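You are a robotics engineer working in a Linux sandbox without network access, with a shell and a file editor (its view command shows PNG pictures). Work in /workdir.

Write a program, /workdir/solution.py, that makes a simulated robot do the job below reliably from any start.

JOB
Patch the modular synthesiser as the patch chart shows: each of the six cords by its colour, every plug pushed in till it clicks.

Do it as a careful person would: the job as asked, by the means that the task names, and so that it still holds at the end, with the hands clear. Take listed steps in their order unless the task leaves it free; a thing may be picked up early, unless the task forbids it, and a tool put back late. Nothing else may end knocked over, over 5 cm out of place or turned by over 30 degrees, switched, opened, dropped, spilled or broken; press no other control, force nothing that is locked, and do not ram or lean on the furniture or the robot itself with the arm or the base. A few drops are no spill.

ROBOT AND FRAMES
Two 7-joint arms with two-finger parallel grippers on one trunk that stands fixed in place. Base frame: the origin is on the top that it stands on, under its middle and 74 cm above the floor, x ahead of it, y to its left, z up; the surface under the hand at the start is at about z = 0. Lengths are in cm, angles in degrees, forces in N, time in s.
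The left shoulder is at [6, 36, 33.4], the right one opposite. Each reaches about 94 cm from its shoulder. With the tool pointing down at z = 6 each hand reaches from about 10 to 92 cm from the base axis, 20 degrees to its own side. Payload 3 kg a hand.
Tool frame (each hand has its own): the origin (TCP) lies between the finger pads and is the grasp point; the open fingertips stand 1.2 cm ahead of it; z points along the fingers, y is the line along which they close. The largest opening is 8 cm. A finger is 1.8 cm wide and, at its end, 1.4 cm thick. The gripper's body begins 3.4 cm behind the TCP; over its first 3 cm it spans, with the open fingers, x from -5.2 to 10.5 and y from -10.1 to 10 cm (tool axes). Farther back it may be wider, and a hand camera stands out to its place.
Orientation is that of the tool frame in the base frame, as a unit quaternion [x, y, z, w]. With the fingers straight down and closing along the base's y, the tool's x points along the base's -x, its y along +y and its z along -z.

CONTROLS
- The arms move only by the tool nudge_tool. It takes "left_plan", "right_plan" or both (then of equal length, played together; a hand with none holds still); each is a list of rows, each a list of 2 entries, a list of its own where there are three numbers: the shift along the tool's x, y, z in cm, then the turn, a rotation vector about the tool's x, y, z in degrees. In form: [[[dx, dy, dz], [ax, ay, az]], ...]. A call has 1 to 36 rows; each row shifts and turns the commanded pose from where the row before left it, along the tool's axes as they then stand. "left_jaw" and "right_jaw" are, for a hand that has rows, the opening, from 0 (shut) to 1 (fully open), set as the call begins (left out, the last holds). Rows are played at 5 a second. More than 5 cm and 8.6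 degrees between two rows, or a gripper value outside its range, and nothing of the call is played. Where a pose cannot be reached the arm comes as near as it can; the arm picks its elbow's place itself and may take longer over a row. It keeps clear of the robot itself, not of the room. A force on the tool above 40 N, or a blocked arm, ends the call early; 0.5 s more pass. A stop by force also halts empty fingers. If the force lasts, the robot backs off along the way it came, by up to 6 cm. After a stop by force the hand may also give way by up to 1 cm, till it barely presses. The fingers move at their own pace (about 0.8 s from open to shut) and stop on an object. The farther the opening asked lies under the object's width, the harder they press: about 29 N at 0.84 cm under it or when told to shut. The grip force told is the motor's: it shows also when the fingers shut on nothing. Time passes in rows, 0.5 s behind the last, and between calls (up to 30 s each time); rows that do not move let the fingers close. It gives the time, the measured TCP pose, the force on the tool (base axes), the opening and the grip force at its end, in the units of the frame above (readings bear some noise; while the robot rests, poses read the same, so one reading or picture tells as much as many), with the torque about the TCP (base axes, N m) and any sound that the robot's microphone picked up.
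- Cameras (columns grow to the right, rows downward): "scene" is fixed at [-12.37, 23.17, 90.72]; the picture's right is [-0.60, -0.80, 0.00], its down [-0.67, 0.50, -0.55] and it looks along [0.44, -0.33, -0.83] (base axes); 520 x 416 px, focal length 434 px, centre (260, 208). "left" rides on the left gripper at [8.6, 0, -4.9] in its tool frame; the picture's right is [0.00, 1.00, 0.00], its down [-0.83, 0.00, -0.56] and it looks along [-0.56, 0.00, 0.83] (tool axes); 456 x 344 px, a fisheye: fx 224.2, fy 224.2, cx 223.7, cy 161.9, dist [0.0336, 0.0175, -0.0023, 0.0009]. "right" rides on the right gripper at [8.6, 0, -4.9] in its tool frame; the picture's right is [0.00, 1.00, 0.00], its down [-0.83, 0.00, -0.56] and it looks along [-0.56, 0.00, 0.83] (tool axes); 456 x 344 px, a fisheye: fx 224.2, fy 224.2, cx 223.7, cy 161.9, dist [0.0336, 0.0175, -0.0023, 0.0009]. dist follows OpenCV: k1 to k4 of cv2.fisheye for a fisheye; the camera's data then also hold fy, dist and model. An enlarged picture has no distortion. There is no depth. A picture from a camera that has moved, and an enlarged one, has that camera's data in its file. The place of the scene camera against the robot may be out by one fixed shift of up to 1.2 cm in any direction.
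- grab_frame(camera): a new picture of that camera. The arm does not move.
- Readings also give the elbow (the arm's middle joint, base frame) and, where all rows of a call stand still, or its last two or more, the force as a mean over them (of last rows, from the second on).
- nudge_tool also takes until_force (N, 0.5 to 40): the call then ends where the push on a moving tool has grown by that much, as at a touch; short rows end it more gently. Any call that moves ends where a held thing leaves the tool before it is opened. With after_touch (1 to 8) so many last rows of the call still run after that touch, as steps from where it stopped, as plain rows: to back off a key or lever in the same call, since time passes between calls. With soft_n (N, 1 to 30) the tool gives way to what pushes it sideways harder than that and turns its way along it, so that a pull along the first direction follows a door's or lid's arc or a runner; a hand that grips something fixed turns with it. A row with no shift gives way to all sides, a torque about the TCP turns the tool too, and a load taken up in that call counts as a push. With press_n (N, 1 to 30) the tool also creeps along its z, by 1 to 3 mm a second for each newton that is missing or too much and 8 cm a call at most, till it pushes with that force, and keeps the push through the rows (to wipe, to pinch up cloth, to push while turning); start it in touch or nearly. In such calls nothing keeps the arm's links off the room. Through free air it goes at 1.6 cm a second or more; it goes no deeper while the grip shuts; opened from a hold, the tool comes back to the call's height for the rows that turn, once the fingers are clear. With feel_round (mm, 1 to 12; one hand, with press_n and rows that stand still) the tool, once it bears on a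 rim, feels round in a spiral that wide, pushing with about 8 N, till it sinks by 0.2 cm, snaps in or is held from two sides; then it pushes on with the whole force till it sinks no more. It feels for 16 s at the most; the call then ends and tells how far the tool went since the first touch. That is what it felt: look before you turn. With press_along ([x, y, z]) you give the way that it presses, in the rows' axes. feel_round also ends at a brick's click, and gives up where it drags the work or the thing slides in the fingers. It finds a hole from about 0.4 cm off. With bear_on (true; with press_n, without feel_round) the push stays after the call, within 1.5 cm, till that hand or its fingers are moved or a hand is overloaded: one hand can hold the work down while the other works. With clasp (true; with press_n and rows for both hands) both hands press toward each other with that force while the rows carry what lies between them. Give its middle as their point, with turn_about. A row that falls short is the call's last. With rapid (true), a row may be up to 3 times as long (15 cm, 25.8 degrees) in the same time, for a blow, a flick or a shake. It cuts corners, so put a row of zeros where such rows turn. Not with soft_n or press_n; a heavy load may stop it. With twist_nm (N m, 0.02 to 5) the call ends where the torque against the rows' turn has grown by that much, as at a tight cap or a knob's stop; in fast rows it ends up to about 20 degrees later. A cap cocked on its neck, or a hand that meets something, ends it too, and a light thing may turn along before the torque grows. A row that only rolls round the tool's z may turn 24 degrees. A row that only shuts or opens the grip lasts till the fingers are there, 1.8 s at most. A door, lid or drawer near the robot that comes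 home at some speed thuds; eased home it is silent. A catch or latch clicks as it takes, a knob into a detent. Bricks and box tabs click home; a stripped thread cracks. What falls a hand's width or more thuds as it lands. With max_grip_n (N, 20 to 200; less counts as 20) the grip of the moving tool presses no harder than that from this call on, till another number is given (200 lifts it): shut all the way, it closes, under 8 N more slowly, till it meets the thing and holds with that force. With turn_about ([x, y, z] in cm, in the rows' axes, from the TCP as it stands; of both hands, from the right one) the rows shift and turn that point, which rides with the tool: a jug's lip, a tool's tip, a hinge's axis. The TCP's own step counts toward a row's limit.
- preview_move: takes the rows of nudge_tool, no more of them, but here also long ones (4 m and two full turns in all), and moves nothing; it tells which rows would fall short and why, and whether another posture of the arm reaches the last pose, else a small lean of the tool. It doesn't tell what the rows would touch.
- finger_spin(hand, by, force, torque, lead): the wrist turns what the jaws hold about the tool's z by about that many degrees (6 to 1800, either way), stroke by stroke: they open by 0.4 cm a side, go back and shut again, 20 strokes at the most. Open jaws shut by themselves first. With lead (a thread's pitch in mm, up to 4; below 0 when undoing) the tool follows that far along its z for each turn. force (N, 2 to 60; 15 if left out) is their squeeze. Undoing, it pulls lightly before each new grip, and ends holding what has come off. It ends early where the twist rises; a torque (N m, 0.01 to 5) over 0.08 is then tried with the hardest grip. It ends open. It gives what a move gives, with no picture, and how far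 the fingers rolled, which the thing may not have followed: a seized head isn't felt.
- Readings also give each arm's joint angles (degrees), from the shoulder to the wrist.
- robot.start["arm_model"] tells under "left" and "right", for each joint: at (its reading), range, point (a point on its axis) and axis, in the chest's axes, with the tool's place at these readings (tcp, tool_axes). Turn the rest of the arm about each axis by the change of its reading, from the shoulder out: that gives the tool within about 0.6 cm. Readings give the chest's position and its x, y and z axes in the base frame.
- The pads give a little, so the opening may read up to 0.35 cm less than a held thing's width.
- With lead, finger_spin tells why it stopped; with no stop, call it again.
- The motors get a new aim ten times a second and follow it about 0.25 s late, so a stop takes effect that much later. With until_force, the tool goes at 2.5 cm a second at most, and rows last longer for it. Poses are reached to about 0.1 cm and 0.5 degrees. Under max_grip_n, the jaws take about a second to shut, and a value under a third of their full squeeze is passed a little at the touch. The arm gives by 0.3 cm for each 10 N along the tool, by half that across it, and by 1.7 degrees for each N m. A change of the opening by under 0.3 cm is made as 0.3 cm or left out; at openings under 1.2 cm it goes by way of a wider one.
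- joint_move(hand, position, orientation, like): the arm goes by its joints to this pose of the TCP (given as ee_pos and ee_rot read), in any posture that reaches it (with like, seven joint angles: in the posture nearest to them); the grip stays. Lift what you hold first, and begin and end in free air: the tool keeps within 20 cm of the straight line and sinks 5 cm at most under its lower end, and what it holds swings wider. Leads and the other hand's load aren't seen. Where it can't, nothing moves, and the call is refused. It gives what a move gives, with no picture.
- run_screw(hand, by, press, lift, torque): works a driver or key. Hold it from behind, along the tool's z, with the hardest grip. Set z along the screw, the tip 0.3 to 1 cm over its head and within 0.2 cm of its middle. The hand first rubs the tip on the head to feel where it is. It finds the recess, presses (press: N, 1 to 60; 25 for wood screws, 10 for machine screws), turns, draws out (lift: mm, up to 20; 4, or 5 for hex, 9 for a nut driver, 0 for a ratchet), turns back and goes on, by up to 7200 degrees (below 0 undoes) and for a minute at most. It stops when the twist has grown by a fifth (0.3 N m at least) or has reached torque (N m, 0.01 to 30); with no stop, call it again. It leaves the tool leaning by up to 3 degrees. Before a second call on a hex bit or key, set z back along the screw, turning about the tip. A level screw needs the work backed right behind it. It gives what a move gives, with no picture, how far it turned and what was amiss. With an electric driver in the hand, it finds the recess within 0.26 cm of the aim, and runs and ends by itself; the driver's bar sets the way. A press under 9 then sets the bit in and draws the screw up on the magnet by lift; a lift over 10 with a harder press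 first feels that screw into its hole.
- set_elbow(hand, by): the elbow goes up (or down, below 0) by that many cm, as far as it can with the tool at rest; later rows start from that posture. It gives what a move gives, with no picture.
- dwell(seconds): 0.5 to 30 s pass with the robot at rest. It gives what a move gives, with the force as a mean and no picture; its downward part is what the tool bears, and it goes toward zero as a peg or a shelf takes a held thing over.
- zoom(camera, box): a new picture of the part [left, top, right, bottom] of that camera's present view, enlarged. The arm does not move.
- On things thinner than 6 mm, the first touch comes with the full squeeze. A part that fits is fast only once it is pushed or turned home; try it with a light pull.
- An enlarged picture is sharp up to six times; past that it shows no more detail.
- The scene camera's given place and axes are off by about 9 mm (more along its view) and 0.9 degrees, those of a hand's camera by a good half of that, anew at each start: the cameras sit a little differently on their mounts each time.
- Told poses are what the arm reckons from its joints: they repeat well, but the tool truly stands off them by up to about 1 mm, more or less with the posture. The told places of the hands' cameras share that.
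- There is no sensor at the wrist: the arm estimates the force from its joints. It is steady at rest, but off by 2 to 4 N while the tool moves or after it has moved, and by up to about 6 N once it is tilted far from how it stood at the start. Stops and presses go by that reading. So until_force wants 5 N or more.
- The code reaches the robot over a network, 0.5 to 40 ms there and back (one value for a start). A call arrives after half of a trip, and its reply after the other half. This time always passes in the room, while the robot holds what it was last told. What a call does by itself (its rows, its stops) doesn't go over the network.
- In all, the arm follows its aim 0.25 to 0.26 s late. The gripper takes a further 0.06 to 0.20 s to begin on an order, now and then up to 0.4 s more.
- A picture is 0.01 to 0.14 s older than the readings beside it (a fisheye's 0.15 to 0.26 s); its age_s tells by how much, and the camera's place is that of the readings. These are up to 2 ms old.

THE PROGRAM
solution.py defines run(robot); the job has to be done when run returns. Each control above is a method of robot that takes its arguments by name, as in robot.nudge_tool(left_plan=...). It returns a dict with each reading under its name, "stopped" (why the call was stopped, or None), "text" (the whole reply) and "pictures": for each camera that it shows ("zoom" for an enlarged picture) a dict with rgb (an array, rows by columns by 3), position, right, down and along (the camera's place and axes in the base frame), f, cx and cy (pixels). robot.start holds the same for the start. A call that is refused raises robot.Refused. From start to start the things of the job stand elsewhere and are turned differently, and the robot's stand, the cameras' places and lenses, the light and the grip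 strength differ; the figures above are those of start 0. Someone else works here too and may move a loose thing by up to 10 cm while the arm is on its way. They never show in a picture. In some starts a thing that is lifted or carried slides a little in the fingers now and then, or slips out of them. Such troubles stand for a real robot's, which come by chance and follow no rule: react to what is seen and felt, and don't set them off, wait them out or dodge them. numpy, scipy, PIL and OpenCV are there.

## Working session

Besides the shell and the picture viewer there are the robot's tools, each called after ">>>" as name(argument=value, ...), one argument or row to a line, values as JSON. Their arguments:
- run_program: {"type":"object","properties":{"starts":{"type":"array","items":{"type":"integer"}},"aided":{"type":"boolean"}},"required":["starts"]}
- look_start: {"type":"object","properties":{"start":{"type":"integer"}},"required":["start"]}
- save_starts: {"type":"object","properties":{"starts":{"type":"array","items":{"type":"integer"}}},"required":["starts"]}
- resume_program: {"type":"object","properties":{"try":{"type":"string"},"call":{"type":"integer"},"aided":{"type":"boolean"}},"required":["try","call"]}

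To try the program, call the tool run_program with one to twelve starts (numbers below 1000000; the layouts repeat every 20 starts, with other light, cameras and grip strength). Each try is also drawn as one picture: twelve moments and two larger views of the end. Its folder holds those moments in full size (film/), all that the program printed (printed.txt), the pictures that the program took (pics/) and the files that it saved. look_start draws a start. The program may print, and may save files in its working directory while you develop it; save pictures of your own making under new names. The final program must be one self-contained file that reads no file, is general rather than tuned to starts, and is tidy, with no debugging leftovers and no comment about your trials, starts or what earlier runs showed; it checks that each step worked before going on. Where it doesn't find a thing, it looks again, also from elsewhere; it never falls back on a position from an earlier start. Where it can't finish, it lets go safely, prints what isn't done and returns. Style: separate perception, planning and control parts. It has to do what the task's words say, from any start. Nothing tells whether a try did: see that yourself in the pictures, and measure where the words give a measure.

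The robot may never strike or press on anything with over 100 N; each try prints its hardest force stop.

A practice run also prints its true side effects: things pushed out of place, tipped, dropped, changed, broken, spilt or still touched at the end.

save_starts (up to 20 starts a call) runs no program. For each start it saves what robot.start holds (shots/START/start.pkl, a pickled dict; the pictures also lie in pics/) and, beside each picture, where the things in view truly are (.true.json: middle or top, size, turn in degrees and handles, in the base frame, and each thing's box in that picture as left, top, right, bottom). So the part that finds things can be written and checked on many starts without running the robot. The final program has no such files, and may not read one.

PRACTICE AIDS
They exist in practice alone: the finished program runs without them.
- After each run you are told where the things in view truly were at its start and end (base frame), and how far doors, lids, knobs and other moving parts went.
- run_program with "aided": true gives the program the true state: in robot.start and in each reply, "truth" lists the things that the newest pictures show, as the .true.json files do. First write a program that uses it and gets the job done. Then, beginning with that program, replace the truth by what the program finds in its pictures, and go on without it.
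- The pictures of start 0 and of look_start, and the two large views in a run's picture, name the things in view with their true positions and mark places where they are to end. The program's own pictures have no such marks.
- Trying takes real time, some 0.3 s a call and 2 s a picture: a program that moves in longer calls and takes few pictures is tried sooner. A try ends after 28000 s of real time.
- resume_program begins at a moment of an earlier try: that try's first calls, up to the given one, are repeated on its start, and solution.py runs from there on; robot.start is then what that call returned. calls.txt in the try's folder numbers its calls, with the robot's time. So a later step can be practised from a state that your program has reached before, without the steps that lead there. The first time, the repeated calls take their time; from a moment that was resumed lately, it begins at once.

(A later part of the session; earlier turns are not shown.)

```bash
cd /workdir; cat dev/src/10_base.py dev/src/20_see.py | head -520
```

```text
"""Patch a modular synthesiser as its chart shows.

A plug lies on its side but has to go in from above, so one hand picks it up and passes it to
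the other, which takes it lengthwise, measures how it sits in the fingers and pushes it home.
Lengths are in cm, angles in degrees; poses are 4x4 matrices and may come in batches.
"""
from collections import namedtuple

import cv2
import numpy as np
from scipy import ndimage, optimize
from scipy.sparse.csgraph import dijkstra
from scipy.spatial import cKDTree
from scipy.spatial.transform import Rotation
import pickle, time, os  #DBG
np.set_printoptions(precision=2, suppress=True, linewidth=200)  #DBG
def log(*a):  #DBG
    with open('log.txt', 'a') as f: print(*a, file=f)  #DBG

# ======================================================================================
# Geometry and the shapes of the things in the job
# ======================================================================================


def shift(x=0.0, y=0.0, z=0.0):
    """Pure translations."""
    offset = np.stack(np.broadcast_arrays(x, y, z), -1)
    result = np.tile(np.eye(4), offset.shape[:-1] + (1, 1))
    result[..., :3, 3] = offset
    return result


def at(points):
    """Pure translations to the given points."""
    return shift(*np.moveaxis(np.asarray(points, float), -1, 0))


def spin(vectors):
    """Pure rotations from rotation vectors."""
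    vectors = np.asarray(vectors, float)
    result = np.tile(np.eye(4), vectors.shape[:-1] + (1, 1))
    matrices = Rotation.from_rotvec(vectors.reshape(-1, 3), degrees=True).as_matrix()
    result[..., :3, :3] = matrices.reshape(vectors.shape + (3,))
    return result


def turn(axis, angles):
    """Pure rotations about the axis 'x', 'y' or 'z'."""
    return spin(np.asarray(angles, float)[..., None] * np.eye(3)["xyz".index(axis)])


def tweak(numbers):
    """The pose made of a shift and a rotation vector."""
    return at(numbers[:3]) @ spin(numbers[3:6])


def inverse(pose):
    return np.linalg.inv(pose)


def origin(pose):
    return pose[..., :3, 3]


def carry(pose, points):
    """Points given in a pose's frame, expressed in its parent's."""
    points = np.asarray(points, float)
    moved = points @ np.swapaxes(pose[..., :3, :3], -1, -2)
    return moved + (origin(pose)[..., None, :] if pose.ndim > 2 and points.ndim > 1 else origin(pose))


def length(vectors):
    return np.linalg.norm(vectors, axis=-1)


def unit(vectors):
    return vectors / np.maximum(length(vectors), 1e-9)[..., None]


def rotation_vector(pose):
    return Rotation.from_matrix(pose[..., :3, :3]).as_rotvec(degrees=True)


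def heading(vectors):
    return np.degrees(np.arctan2(vectors[..., 1], vectors[..., 0]))


def frame(position, z_axis, x_hint):
    """Poses with the given z axis and their x axis as near to the hint as it can be."""
    position, z_axis, x_hint = np.broadcast_arrays(position, unit(np.asarray(z_axis, float)), x_hint)
    y_axis = unit(np.cross(z_axis, x_hint))
    result = at(position)
    result[..., :3, :3] = np.stack([np.cross(y_axis, z_axis), y_axis, z_axis], -1)
    return result


def grid(*axes):
    """All combinations of the given values, as one flat array per axis."""
    return [values.ravel() for values in np.meshgrid(*axes, indexing="ij")]


class Mishap(Exception):
    """A step did not do what it should."""


HANDS = ("left", "right")
OTHER = {"left": "right", "right": "left"}
UP = np.array([0.0, 0.0, 1.0])
DOWNWARD = turn("y", 180)

# Panel frame: on the panel's middle, x towards its back, y towards its first module.
PANEL_HEIGHT = 5.0
CASE_HALF = (8.3, 21.9)
MODULE_WIDTH = 6.8
MODULE_COLOURS = ((222, 220, 205), (55, 85, 130), (208, 188, 62), (62, 125, 80), (155, 50, 42), (185, 185, 183))
MODULE_MIDDLES = MODULE_WIDTH * (2.5 - np.arange(6))
KNOB_ROW, UPPER_ROW, LOWER_ROW = 2.8, -1.2, -5.0
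JACK_PLACES = {
    "KEYS PITCH": (0, 1, UPPER_ROW), "KEYS GATE": (0, -1, LOWER_ROW),
    "OSCILLATOR PITCH": (1, 1, UPPER_ROW), "OSCILLATOR SQUARE": (1, -1, UPPER_ROW),
    "OSCILLATOR TRIANGLE": (1, 0, LOWER_ROW),
    "ENVELOPE GATE": (2, 1, UPPER_ROW), "ENVELOPE INVERSE": (2, -1, UPPER_ROW), "ENVELOPE OUT": (2, 0, LOWER_ROW),
    "WOBBLE SINE": (3, -1, UPPER_ROW), "WOBBLE RAMP": (3, 1, LOWER_ROW),
    "FILTER SWEEP": (4, 1, UPPER_ROW), "FILTER OUT": (4, -1, UPPER_ROW), "FILTER INPUT": (4, 0, LOWER_ROW),
    "AMPLIFIER INPUT": (5, 1, UPPER_ROW), "AMPLIFIER OUT": (5, -1, UPPER_ROW), "AMPLIFIER LEVEL": (5, 0, LOWER_ROW),
}
JACKS = {name: np.array([row, MODULE_MIDDLES[module] + side * MODULE_WIDTH / 4, 0.0])
         for name, (module, side, row) in JACK_PLACES.items()}
JACK_POINTS = np.array(list(JACKS.values()))
HOLE_RADIUS = 0.25

# Chart frame: in the middle of its lower edge, x up the sheet, y to its left, z out of it.
CHART_HALF_WIDTH, CHART_HEIGHT, CHART_SLOPE = 21.3, 30.6, 60.0
CHART_HEADER, CHART_ROWS = 25.8, {UPPER_ROW: 21.85, LOWER_ROW: 17.65}
LEGEND_SIDE, LEGEND_TOP, LEGEND_STEP = 16.75, 11.75, 1.97
CORD_COLOURS = {"red": (205, 45, 35), "yellow": (238, 190, 45), "blue": (45, 90, 165),
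                "green": (55, 145, 70), "orange": (235, 115, 35), "purple": (115, 55, 150)}

# Plug frame: in the middle of the barrel's front face, z towards the pin's tip.
PIN_LENGTH, PIN_RADIUS = 1.4, 0.175
BARREL_LENGTH, BARREL_RADIUS = 2.7, 0.6
SLEEVE_LENGTH, SLEEVE_RADII = 1.1, (0.36, 0.26)
CORD_LENGTH, CORD_RADIUS = 33.0, 0.175
LYING = frame(np.zeros(3), (1, 0, 0), UP)
CORD_PAINTS = {"red": (166, 46, 33), "yellow": (208, 170, 46), "blue": (55, 85, 135),
               "green": (52, 102, 50), "orange": (205, 104, 36), "purple": (105, 55, 120)}
WOOD, SHADED_WOOD, GREY, WARM_GREY = (200, 165, 110), (150, 110, 58), (150, 150, 150), (160, 148, 130)


# ======================================================================================
# Perception
# ======================================================================================


def told_pose(picture):
    return frame(np.asarray(picture["position"], float), picture["along"], np.asarray(picture["right"], float))


class View:
    """A picture with its camera model."""

    def __init__(self, picture, pose=None, cast=0.0):
        self.picture, self.rgb, self.cast = picture, np.asarray(picture["rgb"]), cast
        self.pose = told_pose(picture) if pose is None else pose
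        self.eye = origin(self.pose)
        self.focal = np.array([picture["f"], picture.get("fy", picture["f"])])
        self.centre = np.array([picture["cx"], picture["cy"]]) - 0.5
        self.distortion = picture["dist"] if picture.get("model") == "fisheye" else None

    def placed(self, pose):
        """The same picture with the camera taken to stand elsewhere."""
        return View(self.picture, pose, self.cast)

    def project(self, points):
        local = (points - self.eye) @ self.pose[:3, :3]
        if self.distortion is None:
            return self.centre + self.focal * local[..., :2] / np.maximum(local[..., 2:], 1e-3)
        angle = np.arctan2(length(local[..., :2]), local[..., 2])[..., None]
        bent = angle * np.polyval(np.r_[self.distortion[::-1], 1], angle ** 2)
        return self.centre + self.focal * bent * unit(local[..., :2])

    def sample(self, image, points):
        """An image's values where points show in it; NaN outside."""
        return sample_pixels(image, self.project(points))


def sample_pixels(image, pixels):
    flat = np.clip(pixels.reshape(-1, 2), -10, 5000).astype(np.float32)
    padded = np.pad(flat, ((0, -len(flat) % 1024), (0, 0))).reshape(-1, 1024, 2)
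    values = cv2.remap(np.asarray(image, np.float32), padded, None, cv2.INTER_LINEAR, borderValue=(np.nan,) * 4)
    return values.reshape((-1,) + image.shape[2:])[:len(flat)].reshape(pixels.shape[:-1] + image.shape[2:])


def plane(pose, xs, ys):
    """A raster of points in the xy plane of a pose."""
    x, y = np.meshgrid(xs, ys, indexing="ij")
    return carry(pose, np.stack([x, y, np.zeros_like(x)], -1))


def chroma(rgb):
    """Two colour coordinates that don't change with brightness; a colour cast only shifts them."""
    red, green, blue = np.moveaxis(np.log(np.asarray(rgb, np.float32) + 12), -1, 0)
    return np.stack([(red - green) / 2 ** 0.5, (red + green - 2 * blue) / 6 ** 0.5], -1)


def likeness(views, points, colours):
    """For each row of points, the best correlation of a view's colours there with the given ones."""
    wanted = chroma(colours) - chroma(colours).mean(0)
    scores = []
    for view, image in views:
        seen = view.sample(image, points)
        known = np.isfinite(seen)
        seen = np.nan_to_num(seen)
        seen = (seen - seen.sum(-2, keepdims=True) / np.maximum(known.sum(-2, keepdims=True), 1)) * known
        spread = np.sqrt(((seen ** 2).sum((-1, -2)) + 0.01 * len(wanted)) * (wanted ** 2).sum())
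        scores.append((seen * wanted).sum((-1, -2)) / spread)
    return np.max(scores, 0)


def find_pattern(views, points, colours, stand, xs, ys):
    """Where a flat colour pattern stands on the table, and how well it fits; `stand` lifts and tilts it."""
    images = [(view, chroma(cv2.GaussianBlur(view.rgb, (0, 0), 0.8))) for view in views]
    places = np.stack(grid(xs, ys, np.arange(-32, 33, 4.0)), 1)
    for size in (1.0, 0.4, 0.15, 0):
        poses = shift(places[:, 0], places[:, 1]) @ turn("z", places[:, 2]) @ stand
        scores = np.concatenate([likeness(images, carry(part, points), colours)
                                 for part in np.array_split(poses, len(poses) // 4000 + 1)])
        places = places[scores.argmax()] + size * np.stack(grid(*[np.linspace(-1.5, 1.5, 7)] * 3), 1) * [1, 1, 2]
    return poses[scores.argmax()], scores.max()


def find_panel(views):
    """The panel's rough pose from the colours of its modules."""
    module, side, x = grid(np.arange(6), (-2.6, 2.6), (-6.9, -3.0, 3.0, 6.9))
    points = np.stack([x, MODULE_MIDDLES[module] + side, 0 * x], 1)
    colours = np.array(MODULE_COLOURS)[module]
    rim_x, rim_module = grid((-11.5, 11.5), np.arange(1, 5))
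    rim = np.stack([rim_x, MODULE_MIDDLES[rim_module], np.full(len(rim_x), -PANEL_HEIGHT)], 1)
    pose, score = find_pattern(views, np.r_[points, rim], np.r_[colours, [(200, 170, 120)] * len(rim)],
                               shift(z=PANEL_HEIGHT), np.arange(15, 55, 1.5), np.arange(-45, 45, 1.5))
    log('panel', origin(pose), heading(pose[:3, 0]), score)  #DBG
    return pose if score > 0.75 else None


def chart_patches():
    """Points on the chart's module headers, its legend and the bare paper, with their colours."""
    points, colours = [], []
    for middle, colour in zip(MODULE_MIDDLES[1:5], MODULE_COLOURS[1:5]):
        points += [(CHART_HEADER + up, middle + side, 0) for side in (-2.9, 0, 2.9) for up in (-0.6, 0.6)]
        colours += [colour] * 6
    for row, colour in enumerate(CORD_COLOURS.values()):
        points += [(LEGEND_TOP - row * LEGEND_STEP + up, LEGEND_SIDE + side, 0) for side in (-2.8, 2.8) for up in (-0.4, 0.4)]
        colours += [colour] * 4
    bare = [(x, y, 0) for x in (2, 7, 12, 28) for y in (-18, -9, 0, 10)]
    return np.array(points + bare, float), np.array(colours + [(220, 220, 220)] * len(bare))


def find_chart(views):
    """The chart's rough pose."""
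    pose, score = find_pattern(views, *chart_patches(), turn("y", -CHART_SLOPE),
                               np.arange(36, 72, 1.0), np.arange(-50, 50, 1.5))
    log('chart', origin(pose), heading(pose[:3, 0]), score)  #DBG
    return pose if score > 0.6 else None


def disc(radius, cell):
    """A smoothing kernel in the shape of a disc."""
    span = np.arange(-int(radius / cell) - 1, int(radius / cell) + 2) * cell
    kernel = np.clip((radius - np.hypot(*np.meshgrid(span, span))) / cell + 0.5, 0, 1)
    return (kernel / kernel.sum()).astype(np.float32)


def peak(image):
    """The place of an image's highest value, finer than a pixel; None if it lies on the border."""
    row, column = np.unravel_index(np.argmax(image), image.shape)
    if not (0 < row < image.shape[0] - 1 and 0 < column < image.shape[1] - 1):
        return None
    lines = np.array([image[row - 1:row + 2, column], image[row, column - 1:column + 2]])
    return np.array([row, column]) + (lines[:, 0] - lines[:, 2]) / (2 * lines @ [1, -2, 1] - 1e-9)


def hole_map(view, points, cell):
    """How much each point of a raster looks like the dark mouth of a jack."""
    light = np.log(view.sample(view.rgb.max(2), points) + 15)
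    unseen = ndimage.maximum_filter(np.isnan(light), int(0.9 / cell))
    light = np.nan_to_num(light, nan=4.0)
    mouth = cv2.filter2D(light, -1, disc(0.9 * HOLE_RADIUS, cell))
    reach = 1.7 * HOLE_RADIUS / cell
    blurred = cv2.GaussianBlur(light, (0, 0), 0.08 / cell)
    ring = [ndimage.shift(blurred, reach * np.array([np.cos(a), np.sin(a)]), order=0, mode="nearest")
            for a in np.arange(12) * np.pi / 6]
    return np.where(unseen, 0, np.min(ring, 0) - mouth), np.where(unseen, -9, -mouth)


def align_jacks(view, panel):
    """Where on the panel's plane the jacks seem to lie in a view whose camera is only roughly known."""
    cell, xs, ys = 0.08, np.arange(-12, 6, 0.08), np.arange(-26, 26, 0.08)
    holes = ndimage.maximum_filter(hole_map(view, plane(panel, xs, ys), cell)[0].clip(0, 0.5), 7)
    holes = cv2.GaussianBlur(holes, (0, 0), 1.5)
    x, y, yaw, scale = grid(np.arange(-3, 3.1, 0.25), np.arange(-3, 3.1, 0.25), np.arange(-4, 4.1, 1), (0.96, 0.98, 1, 1.02, 1.04))
    points = carry(shift(x, y) @ turn("z", yaw), JACK_POINTS) * scale[:, None, None]
    scores = np.nan_to_num(sample_pixels(holes, (points[..., 1::-1] - [ys[0], xs[0]]) / cell)).sum(1)
    return points[scores.argmax()]


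def find_holes(view, panel, guesses, reach):
    """The pixel of the jack mouth near each guess (panel frame), or NaN where none shows."""
    cell = 0.025
    span = np.arange(-reach - 0.6, reach + 0.6, cell)
    inner = np.abs(span) <= reach
    pixels = np.full((len(guesses), 2), np.nan)
    for k, guess in enumerate(guesses):
        holes, darkness = hole_map(view, plane(panel @ at(guess), span, span), cell)
        holes, darkness = holes[inner][:, inner], darkness[inner][:, inner]
        if holes.max() > 0.2:
            place = peak(np.where(ndimage.maximum_filter(holes, 7) == holes.max(), darkness, -9))
            if place is not None:
                pixels[k] = view.project(carry(panel @ at(guess), np.r_[span[inner][0] + place * cell, 0]))
    return pixels


def hole_misses(view, panel, pixels):
    """How far, in cm across the line of sight, the jacks stand from the pixels where they were found."""
    points = carry(panel, JACK_POINTS)
    misses = (view.project(points) - pixels) / view.focal * length(points - view.eye)[:, None]
    return misses[np.isfinite(misses[:, 0])]


def refine_panel(view, panel, jack, taken):
    """The panel's pose, shifted to fit the open jacks round the given one; also whether that one shows."""
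    wanted = np.array([name not in taken and length(JACKS[name] - JACKS[jack]) < 8 for name in JACKS])
    pixels = np.full((len(JACKS), 2), np.nan)
    pixels[wanted] = find_holes(view, panel, JACK_POINTS[wanted], 0.35)

    def misses(numbers):
        return np.r_[hole_misses(view, panel @ at(numbers), pixels).ravel() / 0.015, numbers / 0.3]

    numbers = optimize.least_squares(misses, np.zeros(3), loss="soft_l1", x_scale=0.1).x
    agree = length(hole_misses(view, panel @ at(numbers), pixels)) < 0.05
    names = [name for name, pixel in zip(JACKS, pixels) if np.isfinite(pixel[0])]
    log('   holes', numbers.round(3).tolist(), dict(zip(names, (10 * length(hole_misses(view, panel @ at(numbers), pixels))).round(2).tolist())))  #DBG
    return panel @ at(numbers), jack in np.array(names)[agree]


def calibrate(views, panel):
    """From views of the jacks by one hand: the camera's correction and the panel's pose; None if they disagree."""
    guesses, reach, numbers = [align_jacks(view, panel) for view in views], 0.5, np.zeros(9)

    def unpack(numbers):
        correction = tweak(numbers)
        return [view.placed(view.pose @ correction) for view in views], panel @ shift(*numbers[6:8]) @ turn("z", numbers[8])

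    def misses(numbers, found):
        placed, pose = unpack(numbers)
        return np.concatenate([hole_misses(view, pose, pixels).ravel() for view, pixels in zip(placed, found)])

    for scale in (0.1, 0.02):
        placed, pose = unpack(numbers)
        found = [find_holes(view, pose, guess, reach) for view, guess in zip(placed, guesses)]
        numbers = optimize.least_squares(lambda n: np.r_[misses(n, found), n[:6] * 0.01], numbers,
                                         loss="cauchy", f_scale=scale, x_scale=0.1).x
        guesses, reach = [JACK_POINTS] * len(views), 0.25
    rest = length(misses(numbers, found).reshape(-1, 2))
    log('calibrate', numbers.round(3).tolist(), len(rest), np.percentile(rest, [50, 90]) * 10, origin(unpack(numbers)[1]))  #DBG
    return (tweak(numbers), unpack(numbers)[1]) if (rest < 0.08).sum() >= 5 * len(views) else None


def refine_chart(view, chart):
    """The chart's pose that best lays its colour patches on a close view."""
    points, colours = chart_patches()
    for blur in (5, 2):
        image = [(view, chroma(cv2.GaussianBlur(view.rgb, (0, 0), blur)))]

        def misfit(numbers):
            slid = numbers * [1, 1, 1, 2, 2, 2]
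            return 1e-3 * numbers[3:5] @ numbers[3:5] - likeness(image, carry(chart @ tweak(slid), points), colours)

        start = np.r_[np.zeros((1, 6)), np.eye(6) * blur / 4]
        fit = optimize.minimize(misfit, np.zeros(6), method="Nelder-Mead", options=dict(initial_simplex=start, xatol=0.02))
        chart = chart @ tweak(fit.x * [1, 1, 1, 2, 2, 2])
    return chart, -fit.fun


def read_chart(view, chart):
    """The two jacks that the chart's diagram marks in each colour; None if it can't be read."""
    cell = 0.08
    span = np.arange(-0.96, 1, cell)
    legend = [np.nanmedian(chroma(view.sample(view.rgb, plane(
        chart @ shift(LEGEND_TOP - row * LEGEND_STEP, LEGEND_SIDE), (-0.3, 0, 0.3), (-2.9, -2.7, 2.7, 2.9)))), (0, 1))
        for row in range(len(CORD_COLOURS))]
    paper = np.nanmedian(chroma(view.sample(view.rgb, plane(chart, (14, 19, 23), np.arange(-19, 19)))), (0, 1))
    legend = np.array(legend) - paper
    patch = {colour: [] for colour in CORD_COLOURS}
    for name, (row, side, _) in JACKS.items():
        tint = chroma(view.sample(view.rgb, plane(chart @ shift(CHART_ROWS[row], side), span, span))) - paper
        shares = tint @ legend.T / (legend ** 2).sum(1)
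        kinds = np.where(shares.max(2) > 0.4, (unit(tint) @ unit(legend).T).argmax(2), -1)
        cover = [cv2.filter2D((kinds == k).astype(np.float32), -1, disc(0.4, cell))[5:-5, 5:-5].max() for k in range(len(legend))]
        if max(cover) > 0.75:
            patch[list(CORD_COLOURS)[np.argmax(cover)]].append(name)
        log('  dot', name, np.array(cover)) if 0.5 < max(cover) < 0.9 else 0  #DBG
    return patch if all(len(names) == 2 for names in patch.values()) else None


def colour_cast(view, points):
    """How the camera tints things, judged by the wood at the given points of the table."""
    seen = chroma(view.sample(view.rgb, points)).reshape(-1, 2) - chroma(WOOD)
    seen = seen[length(seen) < 0.3]
    return np.median(seen, 0) if len(seen) > 50 else np.zeros(2)


def tint(view, colour):
    """For each pixel, how surely it has a cord's colour, from 0 to 1."""
    rgb = cv2.GaussianBlur(view.rgb, (0, 0), 0.8)
    seen = chroma(rgb) - view.cast
    others = [paint for name, paint in CORD_PAINTS.items() if name != colour] + [WOOD, SHADED_WOOD, GREY, WARM_GREY]
    rival = np.min([length(seen - chroma(paint)) for paint in others], 0)
    return np.clip(0.5 + 4 * (rival - length(seen - chroma(CORD_PAINTS[colour]))), 0, 1) * (rgb.max(2) > 22)


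def plug_template():
    """Points round a lying plug (plug frame) and how much each should have the plug's colour."""
    parts = [(np.linspace(-2.6, -0.2, 7), (-0.42, 0, 0.42), 1.0), ((-3.1, -3.5, -3.9, -4.4), (0,), 0.3),
             (np.linspace(-2.6, -0.2, 5), (-0.95, 0.95), -0.5), ((0.35, 0.7, 1.1), (-0.4, 0, 0.4), -0.6),
             ((-3.3, -3.8), (-0.62, 0.62), -0.2)]
    points, weights = [], []
    for zs, ys, weight in parts:
        z, y = grid(zs, ys)
        points.append(np.stack([0 * z, y, z], 1))
        weights.append(np.full(len(z), weight / len(z)))
    return np.concatenate(points), np.concatenate(weights)


def find_plugs(view, image, points):
    """Poses of up to two plugs lying at raster points, best first; `image` is the view's tint for their colour."""
    ring = 0.35 * np.array([(0, 0, 0), (1, 0, 0), (-1, 0, 0), (0, 1, 0), (0, -1, 0)])
    points = points[view.sample(image, points[:, None] + ring).mean(1) > 0.65]
    points = points[::len(points) // 1500 + 1]
    if not len(points):
        return []
    template, weights = plug_template()
    lying = turn("z", np.arange(0, 360, 7.5)) @ LYING @ shift(z=BARREL_LENGTH / 2)
    scores = np.nan_to_num(view.sample(image, points[:, None, None] + carry(lying, template))) @ weights
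    plugs = []
    while scores.max() > 0.8 and len(plugs) < 2:
        place, way = np.unravel_index(scores.argmax(), scores.shape)
        plugs.append(at(points[place]) @ lying[way])
        log('   plug', origin(plugs[-1]), heading(plugs[-1][:3, 2]).round(), scores.max().round(2))  #DBG
        local = carry(inverse(plugs[-1]), points)
        scores[(abs(local[:, 1]) < 1.0) & (abs(local[:, 2] + 2) < 3.2)] = 0
    return plugs


def find_cord(view, image, points):
    """Poses along a thin cord lying at raster points, each with its z axis along the cord."""
    points = points[view.sample(image, points) > 0.55]
    if len(points) < 30:
        return np.zeros((0, 4, 4))
    tree, poses = cKDTree(points), []
    for point in points[np.unique(np.floor(points[:, :2] / 1.5), axis=0, return_index=True)[1]]:
        near = points[tree.query_ball_point(point, 1.6)]
        spreads, axes = np.linalg.eigh(np.cov(near[:, :2].T)) if len(near) > 8 else (np.zeros(2), None)
        if spreads[1] > 0.55 and spreads[0] < 0.06:
            poses.append(frame(near.mean(0), np.r_[axes[:, 1], 0], UP))
    return np.array(poses).reshape(-1, 4, 4)


def plug_outline(plug, eye):
    """Points on the outline of a plug's barrel and sleeve as seen from an eye, and the outward direction at each."""
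    x, y, z = carry(inverse(plug), eye)
    facing, half = np.arctan2(y, x), np.arccos(min(BARREL_RADIUS / np.hypot(x, y), 1))
    hidden = max(z + BARREL_LENGTH, 0) / np.hypot(x, y) * BARREL_RADIUS
    depths = np.r_[np.linspace(0.1, BARREL_LENGTH - 0.12, 16), BARREL_LENGTH + np.linspace(0.15, SLEEVE_LENGTH - 0.1, 6)]
    depths = depths[(depths < BARREL_LENGTH) | (depths > BARREL_LENGTH + max(hidden, 0.5 * abs(z) / np.hypot(x, y)))]
    angle, depth = grid(facing + half * np.array([-1, 1]), depths)
    along = np.tile(UP, (len(angle), 1))
    for end, face_shows in ((0.0, z > 0), (BARREL_LENGTH, z < -BARREL_LENGTH)):
        arc = np.linspace(-1.25, 1.25, 14) if end == 0 else np.r_[np.linspace(-1.3, -0.7, 6), np.linspace(0.7, 1.3, 6)]
        rim = facing + np.pi * face_shows + arc
        angle, depth = np.r_[angle, rim], np.r_[depth, np.full(len(rim), end)]
        along = np.r_[along, np.stack([-np.sin(rim), np.cos(rim), 0 * rim], 1)]
    radius = np.where(depth > BARREL_LENGTH, np.interp(depth - BARREL_LENGTH, (0, SLEEVE_LENGTH), SLEEVE_RADII), BARREL_RADIUS)
    points = np.stack([radius * np.cos(angle), radius * np.sin(angle), -depth], 1)
    outward = unit(np.cross(along, points - (x, y, z)))
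    return points, outward * np.sign((outward * (points + UP * BARREL_LENGTH / 2)).sum(1))[:, None]


def behind_fingers(points, eye, opening):
    """Whether the fingers touch or hide points, all in the tool frame."""
    ray = points[:, None] + unit(eye - points)[:, None] * np.linspace(0, 4, 21)[:, None]
    return ((abs(ray[..., 0]) < 1.05) & (ray[..., 2] < 1.3) & (abs(ray[..., 1]) > opening / 2 - 0.06)).any(1)


def visible_outline(view, plug, opening):
    points, outward = plug_outline(plug, view.eye)
    keep = slice(None) if opening is None else ~behind_fingers(carry(plug, points), view.eye, opening)
    return points[keep], outward[keep]


def match_outline(views, images, plug, spread, opening):
    """The change of a plug's pose, by random search, that best puts its colour inside its outline and not outside."""
    rng, numbers = np.random.default_rng(0), np.zeros(5)
    for reach, band in ((1.3, 0.28), (0.6, 0.2), (0.3, 0.12)):
        tries = numbers + reach * spread * rng.normal(size=(1200, 5))
        poses = plug @ at(tries[:, :3]) @ spin(np.c_[tries[:, 3:], np.zeros(len(tries))])
        scores = -0.4 * ((tries / spread) ** 2).sum(1)
        for view, image in zip(views, images):
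            points, outward = visible_outline(view, plug @ tweak(np.r_[numbers, 0]), opening)
            soft = cv2.GaussianBlur(image, (0, 0), 0.4 * band * view.focal[0] / length(origin(plug) - view.eye))
            inside, outside = (view.sample(soft, carry(poses, points + side * band * outward)) for side in (-0.8, 1))
            scores += np.nan_to_num(inside - outside).sum(1)
        numbers = tries[np.argsort(-scores)[:12]].mean(0)
    return numbers


def trace_outline(view, image, plug, reach, opening):
    """Outline points (plug frame), the pixels of the edges found near them, those edges' normals and weights."""
    points, outward = visible_outline(view, plug, opening)
    pixels = view.project(carry(plug, points))
    normals = unit(view.project(carry(plug, points + 0.01 * outward)) - pixels)
```

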